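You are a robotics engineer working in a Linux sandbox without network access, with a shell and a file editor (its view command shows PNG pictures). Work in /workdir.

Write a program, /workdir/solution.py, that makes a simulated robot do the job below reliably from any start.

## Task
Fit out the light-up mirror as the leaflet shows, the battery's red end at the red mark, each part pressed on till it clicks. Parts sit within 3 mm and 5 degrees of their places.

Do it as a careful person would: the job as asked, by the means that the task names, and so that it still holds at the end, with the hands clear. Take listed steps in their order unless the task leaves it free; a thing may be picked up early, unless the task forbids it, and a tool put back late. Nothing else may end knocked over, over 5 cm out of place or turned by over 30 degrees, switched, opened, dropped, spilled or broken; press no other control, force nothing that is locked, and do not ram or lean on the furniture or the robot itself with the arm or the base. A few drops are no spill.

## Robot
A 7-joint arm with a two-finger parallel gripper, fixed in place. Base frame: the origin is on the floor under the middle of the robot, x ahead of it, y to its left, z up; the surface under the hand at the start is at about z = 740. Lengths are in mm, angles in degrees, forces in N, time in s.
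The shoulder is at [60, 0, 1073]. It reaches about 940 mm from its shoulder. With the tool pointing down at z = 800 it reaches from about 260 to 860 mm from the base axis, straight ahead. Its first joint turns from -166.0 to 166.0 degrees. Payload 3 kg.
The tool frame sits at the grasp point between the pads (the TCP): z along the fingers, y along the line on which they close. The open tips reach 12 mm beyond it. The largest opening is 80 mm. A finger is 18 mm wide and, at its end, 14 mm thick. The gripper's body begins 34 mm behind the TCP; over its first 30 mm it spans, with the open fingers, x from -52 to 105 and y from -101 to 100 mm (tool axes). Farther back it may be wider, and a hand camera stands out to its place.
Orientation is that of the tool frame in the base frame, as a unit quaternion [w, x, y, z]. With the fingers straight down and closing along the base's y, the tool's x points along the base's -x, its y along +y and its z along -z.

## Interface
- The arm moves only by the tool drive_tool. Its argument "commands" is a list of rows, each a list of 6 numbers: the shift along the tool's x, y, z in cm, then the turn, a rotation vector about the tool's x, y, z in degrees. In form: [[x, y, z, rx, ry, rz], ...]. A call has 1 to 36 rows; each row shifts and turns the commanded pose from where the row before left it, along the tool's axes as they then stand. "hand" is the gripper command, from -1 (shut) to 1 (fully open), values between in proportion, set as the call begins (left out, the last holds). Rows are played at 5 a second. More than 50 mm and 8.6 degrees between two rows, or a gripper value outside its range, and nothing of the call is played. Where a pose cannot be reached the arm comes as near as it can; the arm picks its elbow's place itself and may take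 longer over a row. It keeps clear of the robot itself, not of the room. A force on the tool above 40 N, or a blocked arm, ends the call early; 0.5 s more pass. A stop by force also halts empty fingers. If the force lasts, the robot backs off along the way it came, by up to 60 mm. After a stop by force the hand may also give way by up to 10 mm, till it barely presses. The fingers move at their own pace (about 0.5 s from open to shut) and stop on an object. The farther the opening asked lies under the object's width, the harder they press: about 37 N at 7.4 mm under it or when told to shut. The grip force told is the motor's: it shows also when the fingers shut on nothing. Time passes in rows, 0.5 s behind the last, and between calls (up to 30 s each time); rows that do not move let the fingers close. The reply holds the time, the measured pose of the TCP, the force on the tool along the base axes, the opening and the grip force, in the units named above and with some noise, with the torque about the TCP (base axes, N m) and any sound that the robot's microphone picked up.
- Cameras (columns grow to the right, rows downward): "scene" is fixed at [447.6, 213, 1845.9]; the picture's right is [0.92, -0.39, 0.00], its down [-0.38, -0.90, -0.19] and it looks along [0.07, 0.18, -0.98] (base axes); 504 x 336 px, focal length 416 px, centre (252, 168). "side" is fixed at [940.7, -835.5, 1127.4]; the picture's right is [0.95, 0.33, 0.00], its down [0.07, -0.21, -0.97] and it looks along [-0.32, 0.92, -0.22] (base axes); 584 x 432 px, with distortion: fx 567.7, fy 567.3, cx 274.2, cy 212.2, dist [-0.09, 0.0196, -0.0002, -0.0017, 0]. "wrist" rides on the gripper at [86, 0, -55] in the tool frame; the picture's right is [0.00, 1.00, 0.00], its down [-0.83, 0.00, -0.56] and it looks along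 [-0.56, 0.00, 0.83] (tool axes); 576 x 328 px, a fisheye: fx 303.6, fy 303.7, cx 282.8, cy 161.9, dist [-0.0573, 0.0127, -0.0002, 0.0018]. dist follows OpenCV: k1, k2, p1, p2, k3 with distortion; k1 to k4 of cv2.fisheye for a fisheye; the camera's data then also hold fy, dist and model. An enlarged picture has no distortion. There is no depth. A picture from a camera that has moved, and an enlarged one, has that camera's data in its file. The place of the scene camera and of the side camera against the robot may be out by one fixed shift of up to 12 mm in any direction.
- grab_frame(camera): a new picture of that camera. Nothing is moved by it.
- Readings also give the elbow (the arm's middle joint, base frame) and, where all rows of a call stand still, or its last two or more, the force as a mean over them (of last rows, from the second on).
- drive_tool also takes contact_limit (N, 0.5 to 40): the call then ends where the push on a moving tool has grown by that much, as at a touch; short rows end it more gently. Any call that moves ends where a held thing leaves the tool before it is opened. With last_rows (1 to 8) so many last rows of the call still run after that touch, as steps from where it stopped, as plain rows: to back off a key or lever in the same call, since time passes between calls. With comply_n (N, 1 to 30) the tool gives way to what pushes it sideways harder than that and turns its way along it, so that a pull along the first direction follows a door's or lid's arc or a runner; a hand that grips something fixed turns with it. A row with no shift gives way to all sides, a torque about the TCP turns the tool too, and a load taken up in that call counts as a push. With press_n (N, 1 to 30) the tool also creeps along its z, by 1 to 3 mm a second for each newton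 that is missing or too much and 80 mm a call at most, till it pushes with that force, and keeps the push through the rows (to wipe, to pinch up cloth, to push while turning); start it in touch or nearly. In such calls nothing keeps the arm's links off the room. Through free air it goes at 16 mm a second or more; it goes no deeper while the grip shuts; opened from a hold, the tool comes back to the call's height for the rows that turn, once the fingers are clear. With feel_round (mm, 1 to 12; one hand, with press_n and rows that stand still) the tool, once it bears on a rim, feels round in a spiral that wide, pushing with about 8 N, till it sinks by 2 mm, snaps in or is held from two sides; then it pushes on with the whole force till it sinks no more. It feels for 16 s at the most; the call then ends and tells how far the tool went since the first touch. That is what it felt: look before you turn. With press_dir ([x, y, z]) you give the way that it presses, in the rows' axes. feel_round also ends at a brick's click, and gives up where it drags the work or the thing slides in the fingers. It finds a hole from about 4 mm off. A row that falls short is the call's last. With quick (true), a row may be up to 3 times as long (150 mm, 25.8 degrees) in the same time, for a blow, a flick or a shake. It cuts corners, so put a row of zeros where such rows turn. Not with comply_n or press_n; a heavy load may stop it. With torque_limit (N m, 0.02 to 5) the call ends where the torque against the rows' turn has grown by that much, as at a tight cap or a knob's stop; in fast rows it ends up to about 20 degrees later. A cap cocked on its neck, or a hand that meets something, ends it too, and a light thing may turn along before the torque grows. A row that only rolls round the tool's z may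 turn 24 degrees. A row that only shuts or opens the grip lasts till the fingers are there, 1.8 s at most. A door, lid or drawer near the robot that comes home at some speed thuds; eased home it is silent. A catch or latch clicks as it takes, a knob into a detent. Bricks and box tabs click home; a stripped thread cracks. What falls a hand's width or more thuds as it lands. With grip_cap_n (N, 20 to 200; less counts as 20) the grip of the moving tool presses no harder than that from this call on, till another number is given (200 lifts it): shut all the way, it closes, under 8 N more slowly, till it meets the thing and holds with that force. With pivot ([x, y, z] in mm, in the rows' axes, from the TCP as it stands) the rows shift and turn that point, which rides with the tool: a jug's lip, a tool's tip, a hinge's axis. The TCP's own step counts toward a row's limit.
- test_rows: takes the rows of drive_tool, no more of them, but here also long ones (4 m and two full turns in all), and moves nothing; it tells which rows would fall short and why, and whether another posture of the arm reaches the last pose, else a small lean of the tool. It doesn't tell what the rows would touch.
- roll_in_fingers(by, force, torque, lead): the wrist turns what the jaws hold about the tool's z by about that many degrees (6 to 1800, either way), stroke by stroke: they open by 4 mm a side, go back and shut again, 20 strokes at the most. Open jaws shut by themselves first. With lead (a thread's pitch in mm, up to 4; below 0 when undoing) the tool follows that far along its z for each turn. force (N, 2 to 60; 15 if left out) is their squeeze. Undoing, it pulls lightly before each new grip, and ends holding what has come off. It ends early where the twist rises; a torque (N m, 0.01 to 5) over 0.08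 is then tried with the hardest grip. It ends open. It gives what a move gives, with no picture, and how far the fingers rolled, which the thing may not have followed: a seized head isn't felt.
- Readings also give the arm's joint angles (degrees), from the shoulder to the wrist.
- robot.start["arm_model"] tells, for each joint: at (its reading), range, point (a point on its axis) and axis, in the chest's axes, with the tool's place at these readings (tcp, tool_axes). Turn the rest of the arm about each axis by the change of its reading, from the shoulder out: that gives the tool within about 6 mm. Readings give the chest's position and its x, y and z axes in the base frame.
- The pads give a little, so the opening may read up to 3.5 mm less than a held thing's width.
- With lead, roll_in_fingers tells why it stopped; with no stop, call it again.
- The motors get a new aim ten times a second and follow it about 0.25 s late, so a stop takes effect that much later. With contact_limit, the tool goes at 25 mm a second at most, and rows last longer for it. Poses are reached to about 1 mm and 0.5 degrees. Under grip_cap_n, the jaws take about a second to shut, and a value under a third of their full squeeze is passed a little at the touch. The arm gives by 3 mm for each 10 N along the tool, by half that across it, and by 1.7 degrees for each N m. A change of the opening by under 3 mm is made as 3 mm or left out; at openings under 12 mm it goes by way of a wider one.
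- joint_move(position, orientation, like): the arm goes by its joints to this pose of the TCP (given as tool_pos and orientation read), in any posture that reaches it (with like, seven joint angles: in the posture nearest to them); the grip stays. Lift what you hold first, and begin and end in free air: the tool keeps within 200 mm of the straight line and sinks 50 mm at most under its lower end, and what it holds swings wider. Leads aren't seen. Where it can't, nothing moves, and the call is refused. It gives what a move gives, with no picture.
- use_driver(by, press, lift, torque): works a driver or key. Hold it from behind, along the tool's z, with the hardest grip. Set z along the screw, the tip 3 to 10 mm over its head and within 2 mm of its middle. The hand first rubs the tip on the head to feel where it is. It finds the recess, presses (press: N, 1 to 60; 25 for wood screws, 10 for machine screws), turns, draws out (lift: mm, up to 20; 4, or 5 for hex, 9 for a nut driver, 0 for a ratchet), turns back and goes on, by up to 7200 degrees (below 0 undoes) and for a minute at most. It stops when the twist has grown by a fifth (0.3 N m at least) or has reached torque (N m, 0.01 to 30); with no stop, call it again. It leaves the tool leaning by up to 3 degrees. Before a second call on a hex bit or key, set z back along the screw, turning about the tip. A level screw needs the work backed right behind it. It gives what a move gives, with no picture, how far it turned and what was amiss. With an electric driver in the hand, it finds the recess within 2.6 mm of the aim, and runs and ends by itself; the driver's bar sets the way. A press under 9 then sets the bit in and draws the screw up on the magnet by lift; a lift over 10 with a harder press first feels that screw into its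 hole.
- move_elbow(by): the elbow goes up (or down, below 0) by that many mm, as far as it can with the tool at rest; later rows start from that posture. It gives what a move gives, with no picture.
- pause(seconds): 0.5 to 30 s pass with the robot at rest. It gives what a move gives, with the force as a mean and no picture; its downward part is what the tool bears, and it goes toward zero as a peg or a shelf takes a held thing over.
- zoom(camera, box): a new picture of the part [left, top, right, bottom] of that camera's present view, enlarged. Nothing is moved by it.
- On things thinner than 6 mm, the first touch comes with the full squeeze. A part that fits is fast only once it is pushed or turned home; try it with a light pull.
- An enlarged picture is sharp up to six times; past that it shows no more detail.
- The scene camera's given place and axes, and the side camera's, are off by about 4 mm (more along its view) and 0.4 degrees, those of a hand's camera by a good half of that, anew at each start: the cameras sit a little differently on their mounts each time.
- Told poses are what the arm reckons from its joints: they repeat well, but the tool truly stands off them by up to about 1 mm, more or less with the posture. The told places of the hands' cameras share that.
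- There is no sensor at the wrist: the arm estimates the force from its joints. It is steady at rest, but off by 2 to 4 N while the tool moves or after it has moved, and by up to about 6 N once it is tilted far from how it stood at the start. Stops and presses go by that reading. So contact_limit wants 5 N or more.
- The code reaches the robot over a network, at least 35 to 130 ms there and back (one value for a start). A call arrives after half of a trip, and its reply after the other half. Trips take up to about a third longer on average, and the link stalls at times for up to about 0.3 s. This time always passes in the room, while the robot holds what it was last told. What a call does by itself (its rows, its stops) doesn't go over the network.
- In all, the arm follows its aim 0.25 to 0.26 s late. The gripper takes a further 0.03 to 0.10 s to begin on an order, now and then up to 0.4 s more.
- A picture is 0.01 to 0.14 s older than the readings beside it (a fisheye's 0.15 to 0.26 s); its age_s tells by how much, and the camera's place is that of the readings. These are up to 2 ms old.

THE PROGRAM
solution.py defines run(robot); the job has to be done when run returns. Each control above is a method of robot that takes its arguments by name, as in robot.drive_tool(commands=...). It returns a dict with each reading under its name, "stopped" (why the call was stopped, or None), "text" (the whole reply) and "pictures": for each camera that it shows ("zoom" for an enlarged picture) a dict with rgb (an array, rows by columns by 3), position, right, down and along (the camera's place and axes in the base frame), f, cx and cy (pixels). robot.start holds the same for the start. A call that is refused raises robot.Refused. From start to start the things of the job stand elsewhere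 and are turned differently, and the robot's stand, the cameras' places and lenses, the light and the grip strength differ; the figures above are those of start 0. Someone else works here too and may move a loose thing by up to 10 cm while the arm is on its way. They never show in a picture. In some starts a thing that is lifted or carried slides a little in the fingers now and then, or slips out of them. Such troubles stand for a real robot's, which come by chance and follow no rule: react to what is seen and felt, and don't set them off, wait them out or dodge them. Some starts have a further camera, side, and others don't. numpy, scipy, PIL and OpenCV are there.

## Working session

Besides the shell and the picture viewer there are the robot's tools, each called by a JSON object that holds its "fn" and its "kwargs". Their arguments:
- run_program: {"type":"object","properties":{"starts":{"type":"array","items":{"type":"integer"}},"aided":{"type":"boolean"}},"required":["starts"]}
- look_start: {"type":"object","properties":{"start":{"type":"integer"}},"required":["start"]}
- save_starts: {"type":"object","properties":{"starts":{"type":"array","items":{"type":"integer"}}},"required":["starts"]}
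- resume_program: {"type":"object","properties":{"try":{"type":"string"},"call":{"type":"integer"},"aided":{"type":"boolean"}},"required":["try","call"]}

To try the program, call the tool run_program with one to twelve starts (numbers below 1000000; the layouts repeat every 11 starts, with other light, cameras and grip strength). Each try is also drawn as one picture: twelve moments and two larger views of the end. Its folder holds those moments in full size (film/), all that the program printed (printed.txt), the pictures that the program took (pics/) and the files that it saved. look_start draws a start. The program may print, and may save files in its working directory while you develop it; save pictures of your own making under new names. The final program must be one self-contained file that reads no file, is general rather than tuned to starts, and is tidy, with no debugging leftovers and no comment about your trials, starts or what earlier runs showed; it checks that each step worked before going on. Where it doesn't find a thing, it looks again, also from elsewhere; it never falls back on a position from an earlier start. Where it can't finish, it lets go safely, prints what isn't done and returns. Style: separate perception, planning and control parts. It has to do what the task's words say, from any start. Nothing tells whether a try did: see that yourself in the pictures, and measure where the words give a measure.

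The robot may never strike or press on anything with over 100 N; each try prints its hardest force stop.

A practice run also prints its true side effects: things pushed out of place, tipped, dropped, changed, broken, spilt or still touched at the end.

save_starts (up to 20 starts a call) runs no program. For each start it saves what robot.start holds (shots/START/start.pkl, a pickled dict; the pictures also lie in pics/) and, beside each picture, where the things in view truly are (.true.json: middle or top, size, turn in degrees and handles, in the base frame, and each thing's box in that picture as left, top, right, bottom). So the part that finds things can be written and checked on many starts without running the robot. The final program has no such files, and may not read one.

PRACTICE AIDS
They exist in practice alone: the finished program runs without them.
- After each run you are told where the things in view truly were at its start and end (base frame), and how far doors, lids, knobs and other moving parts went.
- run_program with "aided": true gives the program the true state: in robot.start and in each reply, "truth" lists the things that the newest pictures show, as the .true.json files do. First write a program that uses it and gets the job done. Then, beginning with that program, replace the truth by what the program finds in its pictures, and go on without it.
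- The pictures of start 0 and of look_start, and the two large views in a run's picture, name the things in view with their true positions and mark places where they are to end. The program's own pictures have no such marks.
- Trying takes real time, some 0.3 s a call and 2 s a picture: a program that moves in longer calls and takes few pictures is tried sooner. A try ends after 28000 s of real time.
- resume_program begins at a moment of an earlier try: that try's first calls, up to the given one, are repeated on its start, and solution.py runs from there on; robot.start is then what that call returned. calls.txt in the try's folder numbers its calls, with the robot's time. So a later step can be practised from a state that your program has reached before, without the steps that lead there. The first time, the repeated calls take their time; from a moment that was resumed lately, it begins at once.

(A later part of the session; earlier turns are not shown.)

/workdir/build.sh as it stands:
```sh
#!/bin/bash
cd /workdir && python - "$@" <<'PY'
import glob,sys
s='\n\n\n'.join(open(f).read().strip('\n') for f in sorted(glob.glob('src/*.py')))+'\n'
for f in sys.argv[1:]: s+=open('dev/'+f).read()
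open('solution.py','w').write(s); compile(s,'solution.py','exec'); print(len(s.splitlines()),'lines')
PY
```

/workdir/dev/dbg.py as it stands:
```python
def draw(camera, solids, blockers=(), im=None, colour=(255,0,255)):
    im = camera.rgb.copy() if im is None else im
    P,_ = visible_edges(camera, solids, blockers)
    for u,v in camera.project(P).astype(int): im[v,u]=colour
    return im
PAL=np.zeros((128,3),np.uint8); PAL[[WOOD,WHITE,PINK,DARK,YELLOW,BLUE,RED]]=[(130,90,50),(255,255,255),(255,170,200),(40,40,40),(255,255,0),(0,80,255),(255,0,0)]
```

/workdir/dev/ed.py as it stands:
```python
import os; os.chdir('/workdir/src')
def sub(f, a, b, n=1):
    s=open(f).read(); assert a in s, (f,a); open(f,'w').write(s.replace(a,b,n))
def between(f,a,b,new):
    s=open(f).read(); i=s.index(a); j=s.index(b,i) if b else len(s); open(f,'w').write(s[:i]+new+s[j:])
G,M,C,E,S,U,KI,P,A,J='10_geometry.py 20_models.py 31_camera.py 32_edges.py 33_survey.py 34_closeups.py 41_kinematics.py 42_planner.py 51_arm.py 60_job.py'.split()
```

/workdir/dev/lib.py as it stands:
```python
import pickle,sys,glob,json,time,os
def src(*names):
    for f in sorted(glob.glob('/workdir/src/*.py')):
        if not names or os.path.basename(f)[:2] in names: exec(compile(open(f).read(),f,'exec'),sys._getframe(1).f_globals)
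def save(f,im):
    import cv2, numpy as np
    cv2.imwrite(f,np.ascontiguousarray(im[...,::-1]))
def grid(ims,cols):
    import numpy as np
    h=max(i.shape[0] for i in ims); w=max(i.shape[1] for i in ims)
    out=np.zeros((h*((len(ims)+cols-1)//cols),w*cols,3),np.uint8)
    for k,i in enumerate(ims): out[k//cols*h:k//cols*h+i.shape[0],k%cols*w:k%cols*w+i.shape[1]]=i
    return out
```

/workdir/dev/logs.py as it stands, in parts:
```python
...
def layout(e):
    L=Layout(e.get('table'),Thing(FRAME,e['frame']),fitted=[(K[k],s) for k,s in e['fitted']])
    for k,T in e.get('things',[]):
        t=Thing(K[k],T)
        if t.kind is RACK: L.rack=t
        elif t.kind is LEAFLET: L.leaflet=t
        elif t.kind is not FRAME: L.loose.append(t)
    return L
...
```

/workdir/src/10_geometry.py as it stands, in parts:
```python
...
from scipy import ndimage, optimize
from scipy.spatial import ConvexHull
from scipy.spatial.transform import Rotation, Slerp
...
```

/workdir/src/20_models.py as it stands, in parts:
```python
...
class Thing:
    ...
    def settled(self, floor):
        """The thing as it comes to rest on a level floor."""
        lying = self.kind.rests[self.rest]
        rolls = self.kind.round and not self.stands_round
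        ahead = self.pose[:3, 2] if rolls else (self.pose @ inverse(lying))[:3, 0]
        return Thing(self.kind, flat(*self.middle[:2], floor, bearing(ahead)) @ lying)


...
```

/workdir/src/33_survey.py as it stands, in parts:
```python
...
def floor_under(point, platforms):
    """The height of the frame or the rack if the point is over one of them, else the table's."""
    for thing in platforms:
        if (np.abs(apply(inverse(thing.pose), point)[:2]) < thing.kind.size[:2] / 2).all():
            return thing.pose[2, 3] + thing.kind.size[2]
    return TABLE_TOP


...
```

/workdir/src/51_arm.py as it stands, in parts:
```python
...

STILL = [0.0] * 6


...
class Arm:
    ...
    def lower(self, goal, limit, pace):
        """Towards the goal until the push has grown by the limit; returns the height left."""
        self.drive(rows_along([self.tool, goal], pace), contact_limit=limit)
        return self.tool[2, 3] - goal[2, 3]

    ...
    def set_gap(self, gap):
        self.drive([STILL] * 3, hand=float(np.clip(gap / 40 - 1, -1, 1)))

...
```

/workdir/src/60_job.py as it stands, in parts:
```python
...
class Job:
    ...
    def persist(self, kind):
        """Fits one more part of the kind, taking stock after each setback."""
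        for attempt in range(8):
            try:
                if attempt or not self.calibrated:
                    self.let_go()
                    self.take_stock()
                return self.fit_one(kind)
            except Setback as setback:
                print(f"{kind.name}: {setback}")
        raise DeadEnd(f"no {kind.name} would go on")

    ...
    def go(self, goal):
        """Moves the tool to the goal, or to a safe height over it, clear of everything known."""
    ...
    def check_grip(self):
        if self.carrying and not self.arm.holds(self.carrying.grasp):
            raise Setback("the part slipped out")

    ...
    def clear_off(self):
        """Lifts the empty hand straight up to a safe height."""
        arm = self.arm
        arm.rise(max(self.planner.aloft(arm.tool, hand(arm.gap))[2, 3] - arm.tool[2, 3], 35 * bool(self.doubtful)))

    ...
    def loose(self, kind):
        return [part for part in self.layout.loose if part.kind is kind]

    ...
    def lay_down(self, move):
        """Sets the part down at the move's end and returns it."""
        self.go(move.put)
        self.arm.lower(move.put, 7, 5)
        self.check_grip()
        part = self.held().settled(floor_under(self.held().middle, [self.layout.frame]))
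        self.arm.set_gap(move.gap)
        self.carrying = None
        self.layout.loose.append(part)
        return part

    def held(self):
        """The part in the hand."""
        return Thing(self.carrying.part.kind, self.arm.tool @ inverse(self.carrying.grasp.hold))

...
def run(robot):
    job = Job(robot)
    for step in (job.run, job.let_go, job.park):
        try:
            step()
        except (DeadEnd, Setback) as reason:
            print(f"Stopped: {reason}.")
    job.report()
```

```bash
cd /workdir && ls runs | tail -20; for s in 9 0; do echo == $s; grep -v '^ *$' runs/027_start$s/printed.txt | cut -c1-200 | head -70; done; cat dev/logs.py
```

```text
022_start16
022_start22
022_start6
022_start7
022_start8
022_start9
023_start16
024_start16
025_start16
026_start0
026_start1
026_start16
026_start2
026_start3
026_start6
026_start7
026_start9
027_start0
027_start4
027_start9
== 9
  #0 survey True [8, 8, 1, 1, 1, 1] odd [] [595.7, -111.5, 753.0]
  #1 marks True
  #2 marks True
  #3 marks True
  #4 marks True
  #5 marks True
  mount [-4.24, -3.17, 4.02] [0.07, 0.03, 0.1] frame [589.3, -107.6, 753.0] -91.27 misfit 0.32
  scene [-9.6, 3.6, 9.9] [0.0, 0.0, -0.6]
  #6 survey True [8, 8, 1, 1, 1, 1] odd [] [589.3, -107.6, 753.0]
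     marking 0.137 facing -0.98
     sabotage: would flip True
  #7 examine battery 3 [635.0, -533.9] moved [0.2, 1.2, 0.0] 0 q0.94
t50 pick battery [635.0, -534.0] pitch -54 gap 67 cost 46.5 -> [445.0, -603.0]
   gap 53.9 32.4
     sabotage: would flip False
  #8 examine battery 2 [449.5, -600.4] moved [-0.3, -0.2, 0.0] 0 q0.91
     marking 0.177 facing -0.69
     sabotage: would flip True
  #9 examine battery 2 [449.5, -600.3] moved [0.0, 0.1, 0.0] 0 q0.81
t90 pick battery [449.0, -600.0] pitch -54 gap 67 cost 12.3 -> [448.0, -601.0]
   gap 53.9 32.2
     marking 0.012 facing 0.90
  #10 examine battery 3 [464.5, -605.8] moved [14.5, -6.3, 0.0] 180 q0.19
battery: the part is not where it was seen
  #11 survey True [8, 8, 0, 1, 1, 1] odd [] [589.3, -107.6, 753.0]
  #12 survey True [8, 8, 0, 1, 1, 1] odd [] [589.3, -107.6, 753.0]
     marking 0.024 facing 0.85
  #13 examine battery 3 [453.7, -618.6] moved [0.3, 11.2, 0.0] 180 q0.46
     marking 0.074 facing -0.99
  #14 examine battery 0 [443.6, -607.4] moved [-10.2, 11.2, 0.0] 180 q0.61
  #15 examine battery 0 [451.6, -617.0] moved [8.0, -9.6, 0.0] 163 q0.55
     marking 0.032 facing 0.86
  #16 examine battery 3 [438.3, -612.3] moved [-13.3, 4.7, 0.0] 180 q0.32
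battery: the part is not where it was seen
  #17 survey True [8, 8, 0, 1, 1, 1] odd [] [589.3, -107.6, 753.0]
  #18 survey True [8, 8, 0, 1, 1, 1] odd [] [589.3, -107.6, 753.0]
  #19 frame [0.1, 0.1, 0.1] [0.0, 0.0, 0.0] q0.98
  #20 sits [2.1, 2.9, -3.5] q0.46
battery: none is to be seen
  #21 survey True [8, 8, 0, 1, 1, 1] odd [] [589.3, -107.6, 753.0]
  #22 survey True [8, 8, 0, 1, 1, 1] odd [] [589.3, -107.6, 753.0]
  #23 frame [0.3, 0.3, 0.0] [0.0, 0.0, 0.0] q0.98
  #24 sits [2.2, 2.9, -3.6] q0.48
battery: none is to be seen
  #25 survey True [8, 8, 0, 1, 1, 1] odd [] [589.3, -107.6, 753.0]
  ELBOW 47 rose 42 tool [0.0, 0.0, -0.1] [21.0, -38.0, 56.0, 147.0, 36.0, 62.0, 17.0] [52.0, -24.0, 27.0, 149.0, 14.0, 54.0, 34.0] 
  #26 survey True [8, 8, 0, 1, 1, 1] odd [] [589.3, -107.6, 753.0]
  #27 frame [0.2, 0.0, 0.1] [0.0, 0.0, 0.0] q0.98
  #28 sits [2.2, 2.9, -3.4] q0.45
battery: none is to be seen
  #29 survey True [8, 8, 0, 1, 1, 1] odd [] [589.3, -107.6, 753.0]
  #30 survey True [8, 8, 0, 1, 1, 1] odd [] [589.3, -107.6, 753.0]
  #31 frame [0.2, 0.3, 0.2] [0.0, 0.0, 0.0] q0.97
  #32 sits [2.2, 2.8, -3.4] q0.46
battery: none is to be seen
  #33 survey True [8, 8, 0, 1, 1, 1] odd [] [589.3, -107.6, 753.0]
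  ELBOW 50 rose 46 tool [0.5, 0.0, -0.3] [11.0, -39.0, 56.0, 148.0, 37.0, 62.0, 16.0] [46.0, -24.0, 23.0, 150.0, 12.0, 53.0, 36.0] 
  #34 survey True [8, 8, 0, 1, 1, 1] odd [] [589.3, -107.6, 753.0]
  #35 frame [0.0, 0.1, 0.3] [0.0, 0.0, 0.1] q0.98
  #36 sits [2.4, 2.9, -3.3] q0.48
battery: none is to be seen
  #37 survey True [8, 8, 0, 1, 1, 1] odd [] [589.3, -107.6, 753.0]
  #38 survey True [8, 8, 0, 1, 1, 1] odd [] [589.3, -107.6, 753.0]
  #39 frame [0.2, 0.4, 0.2] [0.0, 0.0, 0.0] q0.97
  #40 sits [2.2, 2.7, -3.3] q0.47
battery: none is to be seen
Stopped: no battery would go on.
Not done: 8 x lamp.
Not done: 8 x globe.
Not done: 1 x battery.
== 0
  #0 survey True [8, 8, 1, 1, 1, 1] odd [] [485.1, 369.8, 753.0]
  #1 marks True
  #2 marks True
  #3 marks True
  #4 marks True
  #5 marks True
  mount [1.52, 0.56, -1.7] [0.22, -0.05, 0.29] frame [490.4, 361.2, 753.0] -45.51 misfit 0.34
  scene [5.2, -8.4, -2.0] [0.0, 0.0, -0.7]
  #6 survey True [8, 8, 1, 1, 1, 1] odd [] [490.4, 361.2, 753.0]
     marking 0.135 facing -0.93
     sabotage: would flip True
  #7 examine battery 3 [587.4, 189.7] moved [-0.2, -0.1, 0.0] 1 q0.88
t46 pick battery [587.0, 190.0] pitch -15 gap 67 cost 66.9 -> [650.0, 51.0]
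   gap 54.1 37.4
     marking 0.128 facing -0.98
     sabotage: would flip True
  #8 examine battery 3 [650.0, 48.6] moved [0.1, -1.0, 0.0] 0 q1.00
t82 pick battery [650.0, 49.0] pitch -54 gap 67 cost 47.0 -> [650.0, 55.0]
   gap 54.1 36.7
     sabotage: would flip False
  #9 examine battery 1 [650.9, 49.6] moved [0.5, -0.3, 0.0] 0 q0.79
     marking 0.175 facing -0.64
     sabotage: would flip True
  #10 examine battery 1 [651.1, 49.1] moved [0.2, -0.5, 0.0] 1 q0.73
t116 pick battery [651.0, 49.0] pitch -54 gap 67 cost 14.2 -> [650.0, 52.0]
   gap 54.1 36.7
     marking 0.013 facing 0.90
  #11 examine battery 3 [664.5, 56.6] moved [14.6, 6.7, 0.0] 180 q0.18
battery: the part is not where it was seen
  #12 survey True [8, 8, 1, 1, 1, 1] odd [] [490.4, 361.2, 753.0]
  #13 examine battery 0 [580.5, 48.1] moved [-0.0, 0.5, 0.0] 0 q1.00
t167 pick battery [580.0, 48.0] pitch -15 gap 41 cost 1.0 -> (0, -100, 17.0)
   gap 27.2 37.5
  #14 frame [-0.8, -0.0, -0.0] [0.0, 0.0, -0.4] q0.99
  #15 held [-0.5, -0.1, 0.1] [0.0, -1.2, -0.0] q0.93
     {'contact_limit': 8} [-0.1, -0.2, 12.8] F [-2.4, 1.7, -0.5] gap 27.2  
     {'contact_limit': 7} [0.1, 0.2, 5.9] F [-2.4, 2.3, -2.6] gap 27.2  stop
     {'contact_limit': 15.0} [0.1, -0.0, 4.0] F [-2.6, 2.0, 1.2] gap 27.2  stop
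     {'contact_limit': 31.0} [-0.2, 0.2, -0.1] F [-1.5, 2.0, -0.8] gap 27.2 snap stop
     marking 0.006 facing -0.80
     sabotage: would flip True
  #16 examine cover 3 [731.5, 73.4] moved [-0.7, 0.6, 0.0] 0 q0.98
t206 pick cover [731.0, 73.0] pitch -0 gap 48 cost 65.2 -> [700.0, 50.0]
   gap 34.9 36.7
     marking 0.009 facing -0.98
     sabotage: would flip True
  #17 examine cover 3 [699.6, 50.0] moved [-0.2, -0.2, 0.0] 0 q0.87
t239 pick cover [700.0, 50.0] pitch -54 gap 74 cost 40.7 -> [700.0, -7.0]
   gap 61.4 36.9
     sabotage: would flip False
  #18 examine cover 1 [699.9, 0.8] moved [-0.1, 0.3, 0.0] 0 q0.93
     marking 0.012 facing -0.70
     sabotage: would flip True
  #19 examine cover 1 [699.8, 0.8] moved [-0.1, 0.1, 0.0] 0 q0.94
t280 pick cover [700.0, 1.0] pitch -54 gap 74 cost 10.8 -> [701.0, -2.0]
   gap 61.4 37.8
  #20 examine cover 0 [708.7, 3.8] moved [8.3, 3.5, 0.0] 90 q0.20
cover: the part is not where it was seen
  #21 survey True [8, 8, 0, 1, 1, 1] odd [] [490.4, 361.2, 753.0]
     marking 0.071 facing 0.93
  #22 examine cover 3 [667.5, -2.5] moved [0.5, 0.4, 0.0] 180 q0.73
t330 pick cover [667.0, -2.0] pitch -54 gap 74 cost 17.6 -> [700.0, 7.0]
   gap 61.4 37.2
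  #23 examine cover 1 [700.0, -0.9] moved [0.1, -0.6, 0.0] 0 q0.82
     marking 0.045 facing -0.64
  #24 examine cover 1 [700.1, -1.3] moved [0.2, -0.4, 0.0] 0 q0.80
t370 pick cover [700.0, -1.0] pitch -54 gap 74 cost 7.9 -> (0, -100, 26.0)
   gap 60.8 36.8
  #25 frame [-0.4, 0.0, 0.3] [0.0, 0.0, -0.0] q0.84
  #26 held [0.1, -0.3, -0.2] [-0.0, 0.3, -0.0] q0.97
from lib import *; src('10','20','31','32','33','34','41','42'); exec(open('/workdir/dev/dbg.py').read())
K={k.name:k for k in [*PARTS,FRAME,RACK,LEAFLET]}
def load(run): return pickle.load(open(glob.glob(f'/workdir/runs/{run}*')[0]+'/log.pkl' if not os.path.isdir(f'/workdir/runs/{run}') else f'/workdir/runs/{run}/log.pkl','rb'))
def cam(e):
    T=e['pose']; return Camera(dict(rgb=np.ascontiguousarray(cv2.imdecode(e['jpg'],1)[...,::-1]),right=T[:3,0],down=T[:3,1],along=T[:3,2],position=T[:3,3],f=e['focal'][0],fy=e['focal'][1],cx=e['centre'][0],cy=e['centre'][1]))
def layout(e):
    L=Layout(e.get('table'),Thing(FRAME,e['frame']),fitted=[(K[k],s) for k,s in e['fitted']])
    for k,T in e.get('things',[]):
        t=Thing(K[k],T)
        if t.kind is RACK: L.rack=t
        elif t.kind is LEAFLET: L.leaflet=t
        elif t.kind is not FRAME: L.loose.append(t)
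    return L
def fb(e): return [apply(e['tool'],f) for f in fingers(e['gap'])]
def picture(e,i=''):
    c=cam(e); im=c.rgb.copy(); G=(0,255,0)
    if e['tag']=='survey':
        L=layout(e)
        for k,T in e['things']: draw(c,solids_of(Thing(K[k],T),L.on_frame()),im=im,colour=G)
    elif e['tag']=='frame': draw(c,solids_of(Thing(FRAME,e['found']),layout(e).on_frame()),e['blockers'],im,G)
    elif e['tag']=='marks': draw(c,solids_of(Thing(FRAME,e['frame'])),e['blockers'],im,G)
    elif 'found' in e: draw(c,[(K[e['kind']].shape,e['found'])],fb(e),im,G)
    cv2.putText(im,f"{i} {e['tag']} {e.get('q',0):.2f}",(5,20),0,.7,(255,0,255),2)
    return im
def kinematics():
    return Kinematics(pickle.load(open('/workdir/shots/0/start.pkl','rb')))
if __name__=='__main__':
    g=load(sys.argv[1]); ims=[picture(g[int(i)],i) for i in sys.argv[2:]]
    save('/workdir/m1.png',grid(ims,min(3,len(ims))))
```

```bash
cd /workdir/dev && python logs.py 027_start9 9 10 13 14 15 16 && cp ../m1.png ../m2.png && python t20.py 027_start9:11:450,-600 2>&1 | tail -3; cat t20.py
```

```text
from logs import *
# RUN:i:x,y  crop of a survey round a place
ims=[]
for a in sys.argv[1:]:
    run,i,xy=a.split(':'); g=load(run); e=g[int(i)]; c=cam(e); p=c.project(np.array([*map(float,xy.split(',')),760.])).astype(int)
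    for im in (c.rgb,picture(e)):
        im=np.pad(im,((150,150),(150,150),(0,0)))[p[1]+10:p[1]+290,p[0]+10:p[0]+290]; ims.append(cv2.resize(im,(420,420),interpolation=cv2.INTER_CUBIC))
save('/workdir/m1.png',grid(ims[::2]+ims[1::2],len(ims)//2))
```

View /workdir/m2.png

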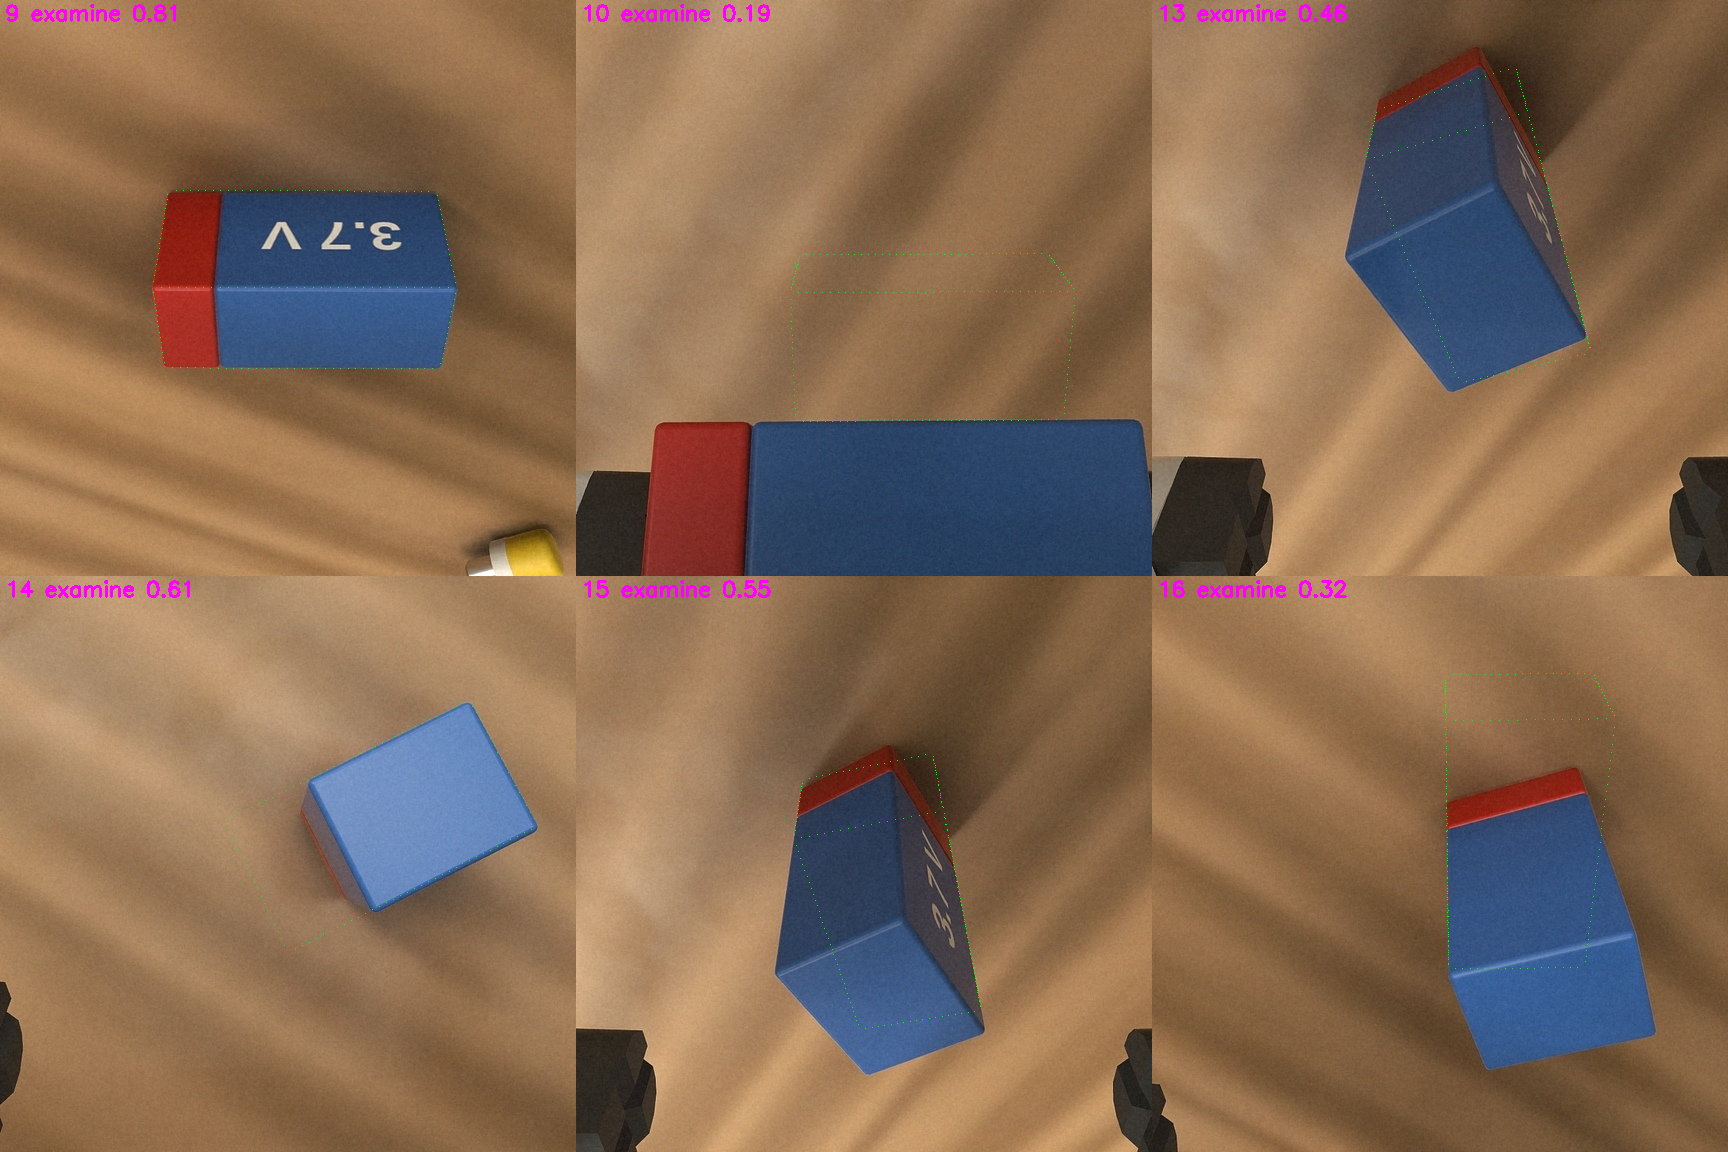

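```bash
cd /workdir && grep -v '^ *$' runs/027_start0/printed.txt | cut -c1-220 | sed -n 70,110p; grep -n "771\." runs/026_start7/printed.txt | head; head -5 runs/027_start0/calls.txt
```

```text
  #26 held [0.1, -0.3, -0.2] [-0.0, 0.3, -0.0] q0.97
     {'contact_limit': 8} [0.0, 0.2, 18.5] F [-3.3, 2.4, -1.4] gap 60.8  
     {'contact_limit': 7} [0.2, -0.5, 1.9] F [-4.1, 2.5, -0.6] gap 60.8  stop
     {'contact_limit': 31.0} [0.6, -0.2, 0.5] F [-4.5, 2.6, 1.4] gap 60.8 snap stop
     marking 0.004 facing -0.81
     sabotage: would flip True
  #27 examine button 2 [667.7, 281.0] moved [0.2, -0.4, 0.0] 0 q0.93
t421 pick button [668.0, 281.0] pitch -0 gap 31 cost 66.4 -> [700.0, 50.0]
   gap 16.6 37.3
     marking 0.006 facing -0.98
     sabotage: would flip True
  #28 examine button 2 [698.7, 50.3] moved [-0.7, -0.2, 0.0] 0 q0.96
t459 pick button [699.0, 50.0] pitch -54 gap 31 cost 55.7 -> [700.0, -9.0]
   gap 16.6 37.6
  ELBOW 48 rose 0 tool [0.0, 0.0, 0.1] [-3.0, 63.0, -26.0, 82.0, 106.0, 132.0, -136.0] [-3.0, 63.0, -26.0, 82.0, 106.0, 132.0, -136.0] 
     {'contact_limit': 7} [699.5, -10.4, 864.6] F [-4.2, 2.1, -0.1] gap 16.6  stop
     {'hand': -0.2} [699.5, -10.4, 864.6] F [-4.1, 2.1, -0.3] gap 30.7 thud, thud 
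  ELBOW 122 rose 116 tool [-0.2, 0.1, -0.3] [66.0, 79.0, -65.0, 93.0, 18.0, 58.0, -80.0] [33.0, 51.0, -21.0, 92.0, -39.0, 65.0, -48.0] 
     sabotage: would flip False
  #29 examine button 1 [696.7, 1.8] moved [-2.9, 2.7, 0.0] 10 q0.00
button: the part is not where it was seen
  #30 survey True [8, 8, 0, 0, 0, 1] odd [] [490.4, 361.2, 753.0]
  #31 survey True [8, 8, 0, 0, 0, 1] odd [] [490.4, 361.2, 753.0]
button: no way to take it was found
  #32 survey True [8, 8, 0, 0, 0, 1] odd [] [490.4, 361.2, 753.0]
  ELBOW 55 rose 51 tool [0.5, -0.1, -0.1] [-30.0, -41.0, -57.0, 148.0, -38.0, 63.0, 75.0] [-69.0, -24.0, -21.0, 150.0, -11.0, 53.0, 53.0] 
  #33 survey True [8, 8, 0, 0, 0, 1] odd [] [490.4, 361.2, 753.0]
button: no way to take it was found
  #34 survey True [8, 8, 0, 0, 0, 1] odd [] [490.4, 361.2, 753.0]
  #35 survey True [8, 8, 0, 0, 0, 1] odd [] [490.4, 361.2, 753.0]
button: no way to take it was found
  #36 survey True [8, 8, 0, 0, 0, 1] odd [] [490.4, 361.2, 753.0]
  #37 survey True [8, 8, 0, 0, 0, 1] odd [] [490.4, 361.2, 753.0]
button: no way to take it was found
  #38 survey True [8, 8, 0, 0, 0, 1] odd [] [490.4, 361.2, 753.0]
  #39 survey True [8, 8, 0, 0, 0, 1] odd [] [490.4, 361.2, 753.0]
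  #40 examine button 1 [466.4, 302.6] moved [19.1, -1.3, 2.0] 98 q0.13
button: the part is not where it was seen
  #41 survey True [8, 8, 0, 0, 0, 1] odd [] [490.4, 361.2, 753.0]
  #42 survey True [8, 8, 0, 0, 0, 1] odd [] [490.4, 361.2, 753.0]
  #43 examine button 1 [501.2, 163.2] moved [-1.2, -4.9, 0.0] 1 q0.26
33:     {'contact_limit': 7} [496.4, -512.8, 771.4] F [-0.2, -0.6, 0.8] gap 14.0  stop
1 2.8 s drive_tool
2 2.9 s grab_frame
3 3.0 s zoom
4 3.0 s zoom
5 3.1 s zoom
```

```bash
cd /workdir/dev && python - <<'PY'
from ed import *
sub(J,'''        self.go(move.put)
        self.arm.lower(move.put, 7, 5)
        self.check_grip()
        part = self.held().settled(floor_under(self.held().middle, [self.layout.frame]))
        self.arm.set_gap(move.gap)
        self.carrying = None
        self.layout.loose.append(part)
        return part
''','''        self.go(move.put)
        for limit in (7, 9, 12):
            if self.arm.lower(move.put, limit, 5) < 5:
                break
        self.check_grip()
        part = self.held().settled(floor_under(self.held().middle, [self.layout.frame]))
        self.arm.set_gap(move.gap)
        self.carrying = None
        self.layout.loose.append(part)
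        self.clear_off()
        return part
''')
sub(J,'''            except Setback as setback:
                print(f"{kind.name}: {setback}")''','''            except SETBACKS as setback:
                print(f"{kind.name}: {setback}")''')
sub(J,"except (DeadEnd, Setback) as reason:","except (DeadEnd, *SETBACKS) as reason:")
sub(A,'''STILL = [0.0] * 6
''','''SETBACKS = (Setback, ValueError, QhullError, cv2.error)   # the others come of pictures that make no sense
STILL = [0.0] * 6
''')
sub(G,"from scipy.spatial import ConvexHull","from scipy.spatial import ConvexHull, QhullError")
PY
cd /workdir && cat src/31_camera.py src/32_edges.py src/41_kinematics.py; python -c "import scipy; print(scipy.__version__); from scipy.spatial import QhullError"
```

```text
# ======================================================================================
# Perception
# ======================================================================================


class Camera:
    """A picture with the place and the lens it was taken with."""

    def __init__(self, data):
        self.rgb = data["rgb"]
        axes = Rotation.from_matrix(np.array([data["right"], data["down"], data["along"]]).T)
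        self.pose = pose(axes.as_matrix(), data["position"])
        self.focal = np.array([data["f"], data.get("fy", data["f"])], float)
        self.centre = np.array([data["cx"], data["cy"]], float)
        self.fisheye = data["dist"] if data.get("model") == "fisheye" else None
        self._tone = None

    @property
    def eye(self):
        return self.pose[:3, 3]

    @property
    def size(self):
        return np.array(self.rgb.shape[1::-1])

    @property
    def tone(self):
        if self._tone is None:
            self._tone = cv2.GaussianBlur(self.rgb.astype(np.float32), (0, 0), 0.8)
        return self._tone

    def depth(self, points):
        return (points - self.eye) @ self.pose[:3, 2]

    def scale_at(self, points):
        """Pixels per mm."""
        return self.focal[0] / self.depth(points)

    def project(self, points):
        local = (np.asarray(points, float) - self.eye) @ self.pose[:3, :3]
        if self.fisheye is None:
            return local[..., :2] / np.maximum(local[..., 2:], 1) * self.focal + self.centre
        off_axis = np.arctan2(np.linalg.norm(local[..., :2], axis=-1), local[..., 2])
        bent = off_axis * np.polyval([*self.fisheye[::-1], 1], off_axis ** 2)
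        return unit(local[..., :2]) * bent[..., None] * self.focal + self.centre

    def hit(self, pixels, height):
        """Where the rays of pixels meet a level plane (pictures without distortion)."""
        xy = (np.asarray(pixels, float) - self.centre) / self.focal
        rays = xy @ self.pose[:3, :2].T + self.pose[:3, 2]
        return self.eye + rays * ((height - self.eye[2]) / np.minimum(rays[..., 2:], -1e-3))

    def shows(self, points, border=4):
        pixels = self.project(points)
        return ((pixels > border) & (pixels < self.size - border)).all(-1) & (self.depth(points) > 10)


def sample(image, pixels):
    """The image's values at pixel positions; pixel centres lie at halves."""
    where = (pixels.reshape(len(pixels), -1, 2) - 0.5).astype(np.float32)
    values = cv2.remap(image, where, None, cv2.INTER_LINEAR, borderMode=cv2.BORDER_REPLICATE)
    return values.reshape(pixels.shape[:-1] + image.shape[2:])


def stitch(whole, tiles, zoom):
    """One large picture from enlarged parts of a camera's view, matched in exposure."""
    large = copy(whole)
    large.focal, large.centre, large._tone = whole.focal * zoom, whole.centre * zoom, None
    size = np.rint(whole.size * zoom).astype(int)
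    large.rgb = cv2.resize(whole.rgb, tuple(size), interpolation=cv2.INTER_LINEAR)
    for tile in tiles:
        scale = large.focal / tile.focal
        offset = large.centre - 0.5 - (tile.centre - 0.5) * scale
        warp = np.c_[np.diag(scale), offset]
        pixels = lattice(*[np.linspace(4, n - 4, 40) for n in tile.size])
        there = sample(whole.tone, (pixels * scale + offset) / zoom)
        gain = np.median((there + 1) / (sample(tile.tone, pixels) + 1), axis=0)
        matched = (tile.rgb * gain).clip(0, 255).astype(np.uint8)
        cv2.warpAffine(matched, warp, tuple(size), large.rgb, cv2.INTER_LINEAR, cv2.BORDER_TRANSPARENT)
    return large


def silhouette(camera, points):
    """The convex outline of points in the picture."""
    return cv2.convexHull(np.rint(camera.project(points) - 0.5).clip(-9999, 9999).astype(np.int32))


def visible_edges(camera, solids, blockers=()):
    """The solids' edges that the picture shows; each solid is a shape and its pose.

    Solids hide those behind them, and blockers (clouds of points) hide everything.
    """
    width, height = camera.size
    hidden = np.zeros((height, width), np.uint8)
    for cloud in blockers:
        outline = silhouette(camera, cloud[camera.depth(cloud) > 5])
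        cv2.polylines(cv2.fillConvexPoly(hidden, outline, 1), [outline], True, 1, 9)
    found = [np.empty((0, 6))]
    for shape, T in sorted(solids, key=lambda solid: draw_order(camera, *solid)):
        hull = apply(T, shape.hull)
        if isinstance(shape, Lathe) and not camera.shows(hull).any():
            continue
        points, tangents = shape.edges(apply(inverse(T), camera.eye))
        edges = np.hstack([apply(T, points), tangents @ T[:3, :3].T])
        edges = edges[camera.shows(edges[:, :3])]
        columns, rows = camera.project(edges[:, :3]).astype(int).T
        found.append(edges[hidden[rows, columns] == 0])
        if np.ptp(shape.hull[:, 2]) > 0 and (camera.depth(hull) > 5).all():
            cv2.fillConvexPoly(hidden, silhouette(camera, hull), 1)
    return np.hsplit(np.vstack(found), 2)


def draw_order(camera, shape, T):
    """Near things first, then what is drawn on the frame, then the frame's body."""
    layer = 2 if shape is FRAME.shape else int(np.ptp(shape.hull[:, 2]) == 0)
    return layer, np.linalg.norm(apply(T, shape.hull.mean(0)) - camera.eye)


class Probe:
    """The picture's contrast across a model's edges, up to reach pixels on either side."""

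    def __init__(self, camera, points, tangents, reach):
        self.pixels = camera.project(points)
        along = unit(camera.project(points + 0.1 * tangents) - self.pixels)
        self.across, self.reach = along[:, ::-1] * [1, -1], int(reach) + 2
        steps = np.arange(-self.reach - 1, self.reach + 2)[:, None, None]
        where = (self.pixels[:, None, None] + self.across[:, None, None] * steps
                 + along[:, None, None] * np.array([-1.5, 0, 1.5])[:, None])
        profile = sample(camera.tone, where).mean(2)
        self.slope = np.linalg.norm(profile[:, 2:] - profile[:, :-2], axis=-1)
        self.contrast = self.slope / (profile[:, 1:-1].mean(-1) + 25)

    def normal_part(self, rates):
        return np.einsum("ik,ikd->id", self.across, rates)

    def votes(self, offsets, blur):
        """For each row of offsets, how much edge lies there."""
        strength = self.contrast / (self.contrast + 0.15)
        strength -= ndimage.minimum_filter1d(strength, 9, axis=1)
        strength = ndimage.maximum_filter1d(strength, 2 * int(blur) + 1, axis=1)
        strength = ndimage.gaussian_filter1d(strength, 0.6 * blur, axis=1)
        strength[:, [0, -1]] = strength.mean()
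        columns = np.rint(offsets + self.reach).astype(int).clip(0, 2 * self.reach)
        return strength[np.arange(len(strength)), columns].sum(1)

    def nearest(self):
        """The offset of the nearest clear edge at each point, and that edge's contrast."""
        slope, rows = self.slope, np.arange(len(self.slope))
        peaks = (slope[:, 1:-1] >= slope[:, :-2]) & (slope[:, 1:-1] > slope[:, 2:])
        contrast, offsets = self.contrast[:, 1:-1] * peaks, np.arange(1 - self.reach, self.reach)
        best = (contrast / (contrast + 0.15) * np.exp(-0.5 * (offsets / (0.35 * self.reach)) ** 2)).argmax(1)
        before, at, after = (slope[rows, best + k] for k in range(3))
        fraction = 0.5 * (before - after) / np.minimum(before - 2 * at + after, -1e-6)
        return offsets[best] + fraction.clip(-1, 1), contrast[rows, best]


def robust_step(jacobian, offsets, contrast, span):
    """The change that brings a model's edges onto the picture's."""
    change = np.zeros(jacobian.shape[1])
    for _ in range(8):
        weights = (contrast / (contrast + 0.1)) ** 2 / (1 + (offsets - jacobian @ change) ** 2)
        change = np.linalg.solve((jacobian.T * weights) @ jacobian + np.diag(4 / span ** 2),
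                                 (jacobian.T * weights) @ offsets)
    return change


def edge_rates(camera, solids, motion, x, blockers):
    """The visible edges after motion(x), their tangents, and how fast their pixels move with x."""
    moved = motion(x)
    points, tangents = visible_edges(camera, [(shape, moved @ T) for shape, T in solids], blockers)
    nudged = [camera.project(apply(motion(x + step) @ inverse(moved), points)) for step in 0.02 * np.eye(len(x))]
    return points, tangents, (np.stack(nudged, -1) - camera.project(points)[..., None]) / 0.02


def fit_edges(camera, solids, motion, span, blockers=(), rounds=3):
    """Finds how solids have moved: the x, each within its span, for which motion(x) fits best.

    Returns x and its quality, the share of the visible edges that the picture bears out.
    """
    span = np.array(span, float)
    x, quality, count = np.zeros(len(span)), 0.0, {2: 21, 3: 13, 4: 9, 5: 7, 6: 5}[len(span)]
    grid = lattice(*[np.linspace(-1, 1, count)] * len(span))
    for stage in range(rounds + 2):
        points, tangents, rates = edge_rates(camera, solids, motion, x, blockers)
        if len(points) < 12:
            return x, 0.0
        if stage < rounds:
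            points, tangents, rates = (rows[::len(rates) // 500 + 1] for rows in (points, tangents, rates))
            window = span * 0.4 ** stage
            reach = np.percentile((np.linalg.norm(rates, axis=1) * window).sum(1), 80)
            probe = Probe(camera, points, tangents, np.clip(reach, 4, 120))
            jacobian = probe.normal_part(rates)
            blur = max(1.0, np.median(np.abs(jacobian * window).sum(1)) / (count - 1))
            x = x + window * grid[probe.votes((grid * window) @ jacobian.T, blur).argmax()]
        else:
            probe = Probe(camera, points, tangents, 4)
            jacobian, (offsets, contrast) = probe.normal_part(rates), probe.nearest()
            change = robust_step(jacobian, offsets, contrast, span)
            tolerance = np.clip(0.3 * camera.scale_at(points), 1.6, 2.2)
            x, quality = x + change, np.mean((np.abs(offsets - jacobian @ change) < tolerance) & (contrast > 0.05))
    return x, quality


def tempered(x, jacobian, spread):
    """Draws x towards zero in the ways that edges tell poorly; a clear change loosens that pull."""
    information, believed = 64 * jacobian.T @ jacobian / max(len(jacobian), 1), 0 * x
    for _ in range(4):
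        variance = spread ** 2 * (1 + np.mean((believed / spread) ** 2))
        believed = np.linalg.solve(information + np.diag(1 / variance), information @ x)
    return believed


def track(camera, solids, motion, spread, starts, blockers):
    """Like fit_edges for solids that are usually off by the spread, and now and then near one of the starts."""
    def fit(start, rounds):
        x, quality = fit_edges(camera, solids, lambda x: motion(start + x), 4 * spread, blockers, rounds)
        return start + x, quality

    spread = np.array(spread, float)
    x, quality = fit(0 * spread, 3)
    if quality < 0.75:
        other, better = max((fit(start, 2) for start in starts), key=lambda entry: entry[1])
        x = other if better > quality + 0.08 else x
    x, quality = fit(x, 2)
    points, tangents, rates = edge_rates(camera, solids, motion, x, blockers)
    if len(points):
        x = tempered(x, Probe(camera, points, tangents, 1).normal_part(rates) / camera.scale_at(points)[:, None], spread)
    return x, quality


def sliding(thing):
    """A thing's motion on its surface: a shift and, unless it makes no difference, a turn."""
    centre = shift(*thing.middle)
    return lambda x: centre @ flat(x[0], x[1], 0, *x[2:]) @ inverse(centre)


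def solids_of(thing, fitted=()):
    """The solids that a thing shows; for the frame, with the parts fitted to it."""
    if thing.kind is not FRAME:
        return [thing.solid]
    return [thing.solid] + [(shape, thing.pose @ T) for shape, T in [*FITTINGS, *MARKINGS, *fitted]]


def locate(camera, thing, reach, swing, blockers=(), fitted=(), rounds=3):
    """The thing where its edges are seen, within reach and swing of where it is thought to be."""
    span = [reach, reach] if thing.stands_round else [reach, reach, swing]
    x, quality = fit_edges(camera, solids_of(thing, fitted), sliding(thing), span, blockers, rounds)
    return Thing(thing.kind, sliding(thing)(x) @ thing.pose), quality


# ======================================================================================
# Planning
# ======================================================================================


class Kinematics:
    """The arm's model; every method works on a batch of postures or poses."""

    def __init__(self, start):
        model, axes = start["arm_model"], np.array(start["chest axes"])
        chest = np.array(start["chest position"])
        self.zero, self.limits = np.radians(model["at"]), np.radians(model["range"])
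        self.points = chest + np.array(model["point"]) @ axes
        self.axes = unit(np.array(model["axis"]) @ axes)
        tool_axes = Rotation.from_matrix((np.array(model["tool_axes"]) @ axes).T).as_matrix()
        self.tool = pose(tool_axes, chest + np.array(model["tcp"]) @ axes)
        self.skew = np.array([np.cross(np.eye(3), axis) for axis in self.axes])
        self.shoulder = self.points[0]

    def azimuth(self, points):
        return bearing(points - self.shoulder)

    def radius(self, points):
        return np.linalg.norm((points - self.shoulder)[..., :2], axis=-1)

    def forward(self, q):
        """The tool's axes and place, and a point on each joint's axis with its direction."""
        R, t = np.tile(np.eye(3), (len(q), 1, 1)), np.zeros((len(q), 3))
        points, axes = np.empty((2, len(q), 7, 3))
        for j, K in enumerate(self.skew):
            points[:, j], axes[:, j] = R @ self.points[j] + t, R @ self.axes[j]
            change = (q[:, j] - self.zero[j])[:, None, None]
            R = R @ (np.eye(3) + np.sin(change) * K + (1 - np.cos(change)) * (K @ K))
            t = points[:, j] - R @ self.points[j]
        return R @ self.tool[:3, :3], R @ self.tool[:3, 3] + t, points, axes

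    def refine(self, poses, q, steps):
        """Postures for the poses, from the guesses q, and whether they reach them."""
        low, high = self.limits.T
        for step in range(steps):
            R, p, points, axes = self.forward(q)
            twist = Rotation.from_matrix(poses[:, :3, :3] @ R.transpose(0, 2, 1)).as_rotvec()
            error = np.hstack([(poses[:, :3, 3] - p) / 300, twist])[..., None]
            Jt = np.concatenate([np.cross(axes, p[:, None] - points) / 300, axes], 2)
            J = Jt.transpose(0, 2, 1)
            drift = -2 * ((2 * q - low - high) / (high - low)) ** 5
            drift[:, 2] -= 0.6 * q[:, 2]
            drift = drift[..., None] * (0.15 if step < steps - 6 else 0)
            dq = (Jt @ np.linalg.solve(J @ Jt + 5e-4 * np.eye(6), error - J @ drift) + drift)[..., 0]
            dq /= np.maximum(1, np.abs(dq).max(1, keepdims=True) / 0.35)
            q = np.clip(q + dq, low + 0.08, high - 0.08)
        return q, np.linalg.norm(error[..., 0], axis=1) < 0.004

    def strain(self, q):
        """How awkward postures are: near a limit, swivelled, or with a straight wrist or elbow."""
        room = np.degrees(np.minimum(q - self.limits[:, 0], self.limits[:, 1] - q))
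        near = (np.clip(1 - room / 30, 0, 1) ** 2).sum(1)
        straight = np.clip(1 - np.degrees(q[:, [3, 5]]) / [45, 35], 0, None) ** 2
        return 4 * near + 3 * straight.sum(1) + 0.5 * q[:, 2] ** 2 + 0.25 * q[:, 4] ** 2

    def solve(self, poses):
        """The easiest posture for each pose and its strain, which is infinite out of reach."""
        poses = np.asarray(poses)
        azimuth = self.azimuth(poses[:, :3, 3] - 200 * poses[:, :3, 2])
        roll = wrap(azimuth + 225 - yaw_of(poses)) - 45
        guess = np.tile([0, 0.3, 0, 1.9, 0, 1.0, 0], (len(poses), 1))
        guess[:, 0], guess[:, 6] = np.radians(azimuth), np.radians(roll)
        q, reached = self.refine(poses, guess, 30)
        return q, np.where(reached, self.strain(q), np.inf)

    def sag(self, q, tool):
        """How much lower the elbow is than in the easiest posture for the tool's pose."""
        elbows = self.forward(np.array([self.solve([tool])[0][0], q]))[2][:, 3]
        return elbows[0, 2] - elbows[1, 2]

    def spheres(self, q):
        """Centres and radii of spheres that cover the arm from the upper arm to the flange."""
        R, tcp, points, axes = self.forward(q)
        shoulder, elbow, wrist, side = points[:, 1], points[:, 3], points[:, 4], axes[:, 5]
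        balls = [((shoulder + points[:, 2]) / 2, 95), (elbow, 120), (0.65 * elbow + 0.35 * wrist, 85),
                 (0.3 * elbow + 0.7 * wrist + 75 * side, 50), (wrist + 72 * side, 60),
                 (wrist - 12 * side, 60), (tcp - 240 * R[..., 2], 55), (tcp - 185 * R[..., 2], 52)]
        return np.stack([centre for centre, _ in balls], 1), np.array([r for _, r in balls], float)

    def links(self, q):
        """Convex clouds of points round the arm's links in one posture."""
        centres, radii = self.spheres(q[None])
        balls = centres[0][:, None] + 1.15 * radii[:, None, None] * unit(lattice(*[[-1, -0.4, 0.4, 1]] * 3))
        return [np.vstack(pair) for pair in zip(balls, balls[1:])]


1.16.1
```

```bash
cd /workdir && ./build.sh hooks.py && cp solution.py dev/sol_028.py
```

```text
1995 lines
```

{"fn": "run_program", "kwargs": {"starts": [200,201,202,203,204,205,206,207,208,209,210]}}

```text
start 200: the program ran to its end; ended at 1377 s after 649 calls; force stops 0; side effects: none; picture: runs/028_start200/film.png
truly, at the start (base frame, mm): mirror frame middle [409.0, 447.0, 759.0], turned 46.0 degrees; plug-in lamp middle [646.0, 486.0, 748.0], turned -53.0 degrees; frosted globe middle [616.0, 547.0, 758.0], turned 172.0 degrees; plug-in lamp middle [464.0, 260.0, 748.0], turned -55.0 degrees; frosted globe middle [358.0, 692.0, 758.0], turned -136.0 degrees; plug-in lamp middle [617.0, 154.0, 748.0], turned 79.0 degrees; frosted globe middle [115.0, 816.0, 758.0], turned 62.0 degrees; plug-in lamp middle [572.0, 211.0, 748.0], turned 11.0 degrees; frosted globe middle [450.0, 698.0, 758.0], turned -3.0 degrees; plug-in lamp middle [728.0, 128.0, 748.0], turned 141.0 degrees; frosted globe middle [202.0, 628.0, 758.0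], turned -29.0 degrees; plug-in lamp middle [522.0, 314.0, 748.0], turned 133.0 degrees; frosted globe middle [255.0, 577.0, 758.0], turned 178.0 degrees; plug-in lamp middle [601.0, 349.0, 748.0], turned 98.0 degrees; frosted globe middle [168.0, 755.0, 758.0], turned -57.0 degrees; plug-in lamp middle [508.0, 235.0, 748.0], turned 71.0 degrees
truly, at the end (base frame, mm): mirror frame middle [409.0, 448.0, 759.0], turned 46.0 degrees; plug-in lamp middle [310.0, 489.0, 782.0], turned 76.0 degrees; frosted globe middle [361.0, 332.0, 789.0], turned -59.0 degrees; plug-in lamp middle [470.0, 550.0, 782.0], turned -39.0 degrees; frosted globe middle [309.0, 383.0, 789.0], turned -44.0 degrees; plug-in lamp middle [361.0, 332.0, 782.0], turned 16.0 degrees; frosted globe middle [470.0, 550.0, 789.0], turned -74.0 degrees; plug-in lamp middle [256.0, 434.0, 782.0], turned 77.0 degrees; frosted globe middle [523.0, 499.0, 789.0], turned 70.0 degrees; plug-in lamp middle [364.0, 545.0, 782.0], turned 32.0 degrees; frosted globe middle [310.0, 489.0, 789.0], turned -59.0 degrees; plug-in lamp middle [309.0, 383.0, 782.0], turned -76.0 degrees; frosted globe middle [256.0, 434.0, 789.0], turned -59.0 degrees; plug-in lamp middle [417.0, 601.0, 782.0], turned 17.0 degrees; frosted globe middle [364.0, 545.0, 789.0], turned -135.0 degrees; plug-in lamp middle [523.0, 499.0, 782.0], turned -14.0 degrees
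                                                                                                                                                                                                                                                                                                                                                                                                                                                                                                                                                                                                                                                                                                                                                                                                                                                                                                                                                                                                                                                                                                                                                                                                                                                                                                                                                                                                                                                                                                                                                                                                                                                                                                                                                                                                                                                                                                                                                                                                                                                                                                                                                                                                                                                                                                                                                                                                                                                                                                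                                                          
END fitted 20 sim 1377 real 1366 cpu 118

start 201: the program ran to its end; ended at 1368 s after 659 calls; force stops 1, the hardest at 40 N; side effects: none; picture: runs/028_start201/film.png
truly, at the start (base frame, mm): mirror frame middle [416.0, 292.0, 759.0], turned -34.0 degrees; plug-in lamp middle [493.0, 38.0, 748.0], turned -8.0 degrees; frosted globe middle [370.0, 535.0, 763.0], turned -40.0 degrees; plug-in lamp middle [569.0, 83.0, 748.0], turned -99.0 degrees; frosted globe middle [530.0, 488.0, 758.0], turned -154.0 degrees; plug-in lamp middle [583.0, 409.0, 748.0], turned 14.0 degrees; frosted globe middle [302.0, 719.0, 758.0], turned 99.0 degrees; plug-in lamp middle [611.0, 143.0, 748.0], turned 166.0 degrees; frosted globe middle [309.0, 558.0, 758.0], turned 143.0 degrees; plug-in lamp middle [877.0, 227.0, 748.0], turned 41.0 degrees; frosted globe middle [346.0, 626.0, 758.0], turned 156.0 degrees; plug-in lamp middle [873.0, 135.0, 748.0], turned 165.0 degrees; frosted globe middle [452.0, 569.0, 758.0], turned 80.0 degrees; plug-in lamp middle [652.0, 359.0, 748.0], turned -11.0 degrees; frosted globe middle [280.0, 467.0, 758.0], turned -116.0 degrees; plug-in lamp middle [642.0, 95.0, 748.0], turned 59.0 degrees
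truly, at the end (base frame, mm): mirror frame middle [416.0, 288.0, 759.0], turned -33.0 degrees; plug-in lamp middle [488.0, 186.0, 782.0], turned 42.0 degrees; frosted globe middle [488.0, 186.0, 789.0], turned -129.0 degrees; plug-in lamp middle [438.0, 393.0, 782.0], turned 4.0 degrees; frosted globe middle [293.0, 313.0, 789.0], turned -63.0 degrees; plug-in lamp middle [293.0, 313.0, 782.0], turned 89.0 degrees; frosted globe middle [503.0, 351.0, 789.0], turned -34.0 degrees; plug-in lamp middle [333.0, 375.0, 782.0], turned 60.0 degrees; frosted globe middle [438.0, 393.0, 789.0], turned -64.0 degrees; plug-in lamp middle [503.0, 351.0, 782.0], turned -5.0 degrees; frosted globe middle [373.0, 436.0, 789.0], turned -33.0 degrees; plug-in lamp middle [568.0, 309.0, 782.0], turned 30.0 degrees; frosted globe middle [528.0, 248.0, 789.0], turned -94.0 degrees; plug-in lamp middle [373.0, 436.0, 782.0], turned 87.0 degrees; frosted globe middle [333.0, 375.0, 789.0], turned -48.0 degrees; plug-in lamp middle [528.0, 248.0, 782.0], turned -32.0 degrees
                                                                                                                                                                                                                                                                                                                                                                                                                                                                                                                                                                                                                                                                                                                                                                                                                                                                                                                                                                                                                                                                                                                                                                                                                                                                                                                                                                             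                                                                                                                                                                                                                                                                                                                                                                                                                                                                                                                                                                                                                                                                                                                                                                                                                                                                                                                                                                                                                                                                                                                                                                             
END fitted 20 sim 1368 real 1354 cpu 123

start 202: the program ran to its end; ended at 1480 s after 701 calls; force stops 0; side effects: none; picture: runs/028_start202/film.png
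truly, at the start (base frame, mm): mirror frame middle [396.0, 396.0, 759.0], turned -45.0 degrees; plug-in lamp middle [625.0, 141.0, 748.0], turned -113.0 degrees; frosted globe middle [485.0, 563.0, 758.0], turned -51.0 degrees; plug-in lamp middle [808.0, 314.0, 748.0], turned 49.0 degrees; frosted globe middle [222.0, 604.0, 758.0], turned -108.0 degrees; plug-in lamp middle [556.0, 523.0, 748.0], turned -126.0 degrees; frosted globe middle [111.0, 678.0, 758.0], turned -126.0 degrees; plug-in lamp middle [536.0, 7.0, 748.0], turned 143.0 degrees; frosted globe middle [258.0, 811.0, 758.0], turned -97.0 degrees; plug-in lamp middle [734.0, 299.0, 748.0], turned 86.0 degrees; frosted globe middle [199.0, 515.0, 758.0], turned -177.0 degrees; plug-in lamp middle [474.0, 182.0, 748.0], turned -132.0 degrees; frosted globe middle [318.0, 634.0, 758.0], turned -57.0 degrees; plug-in lamp middle [788.0, 156.0, 748.0], turned -116.0 degrees; frosted globe middle [305.0, 236.0, 758.0], turned -29.0 degrees; plug-in lamp middle [631.0, 72.0, 748.0], turned -151.0 degrees
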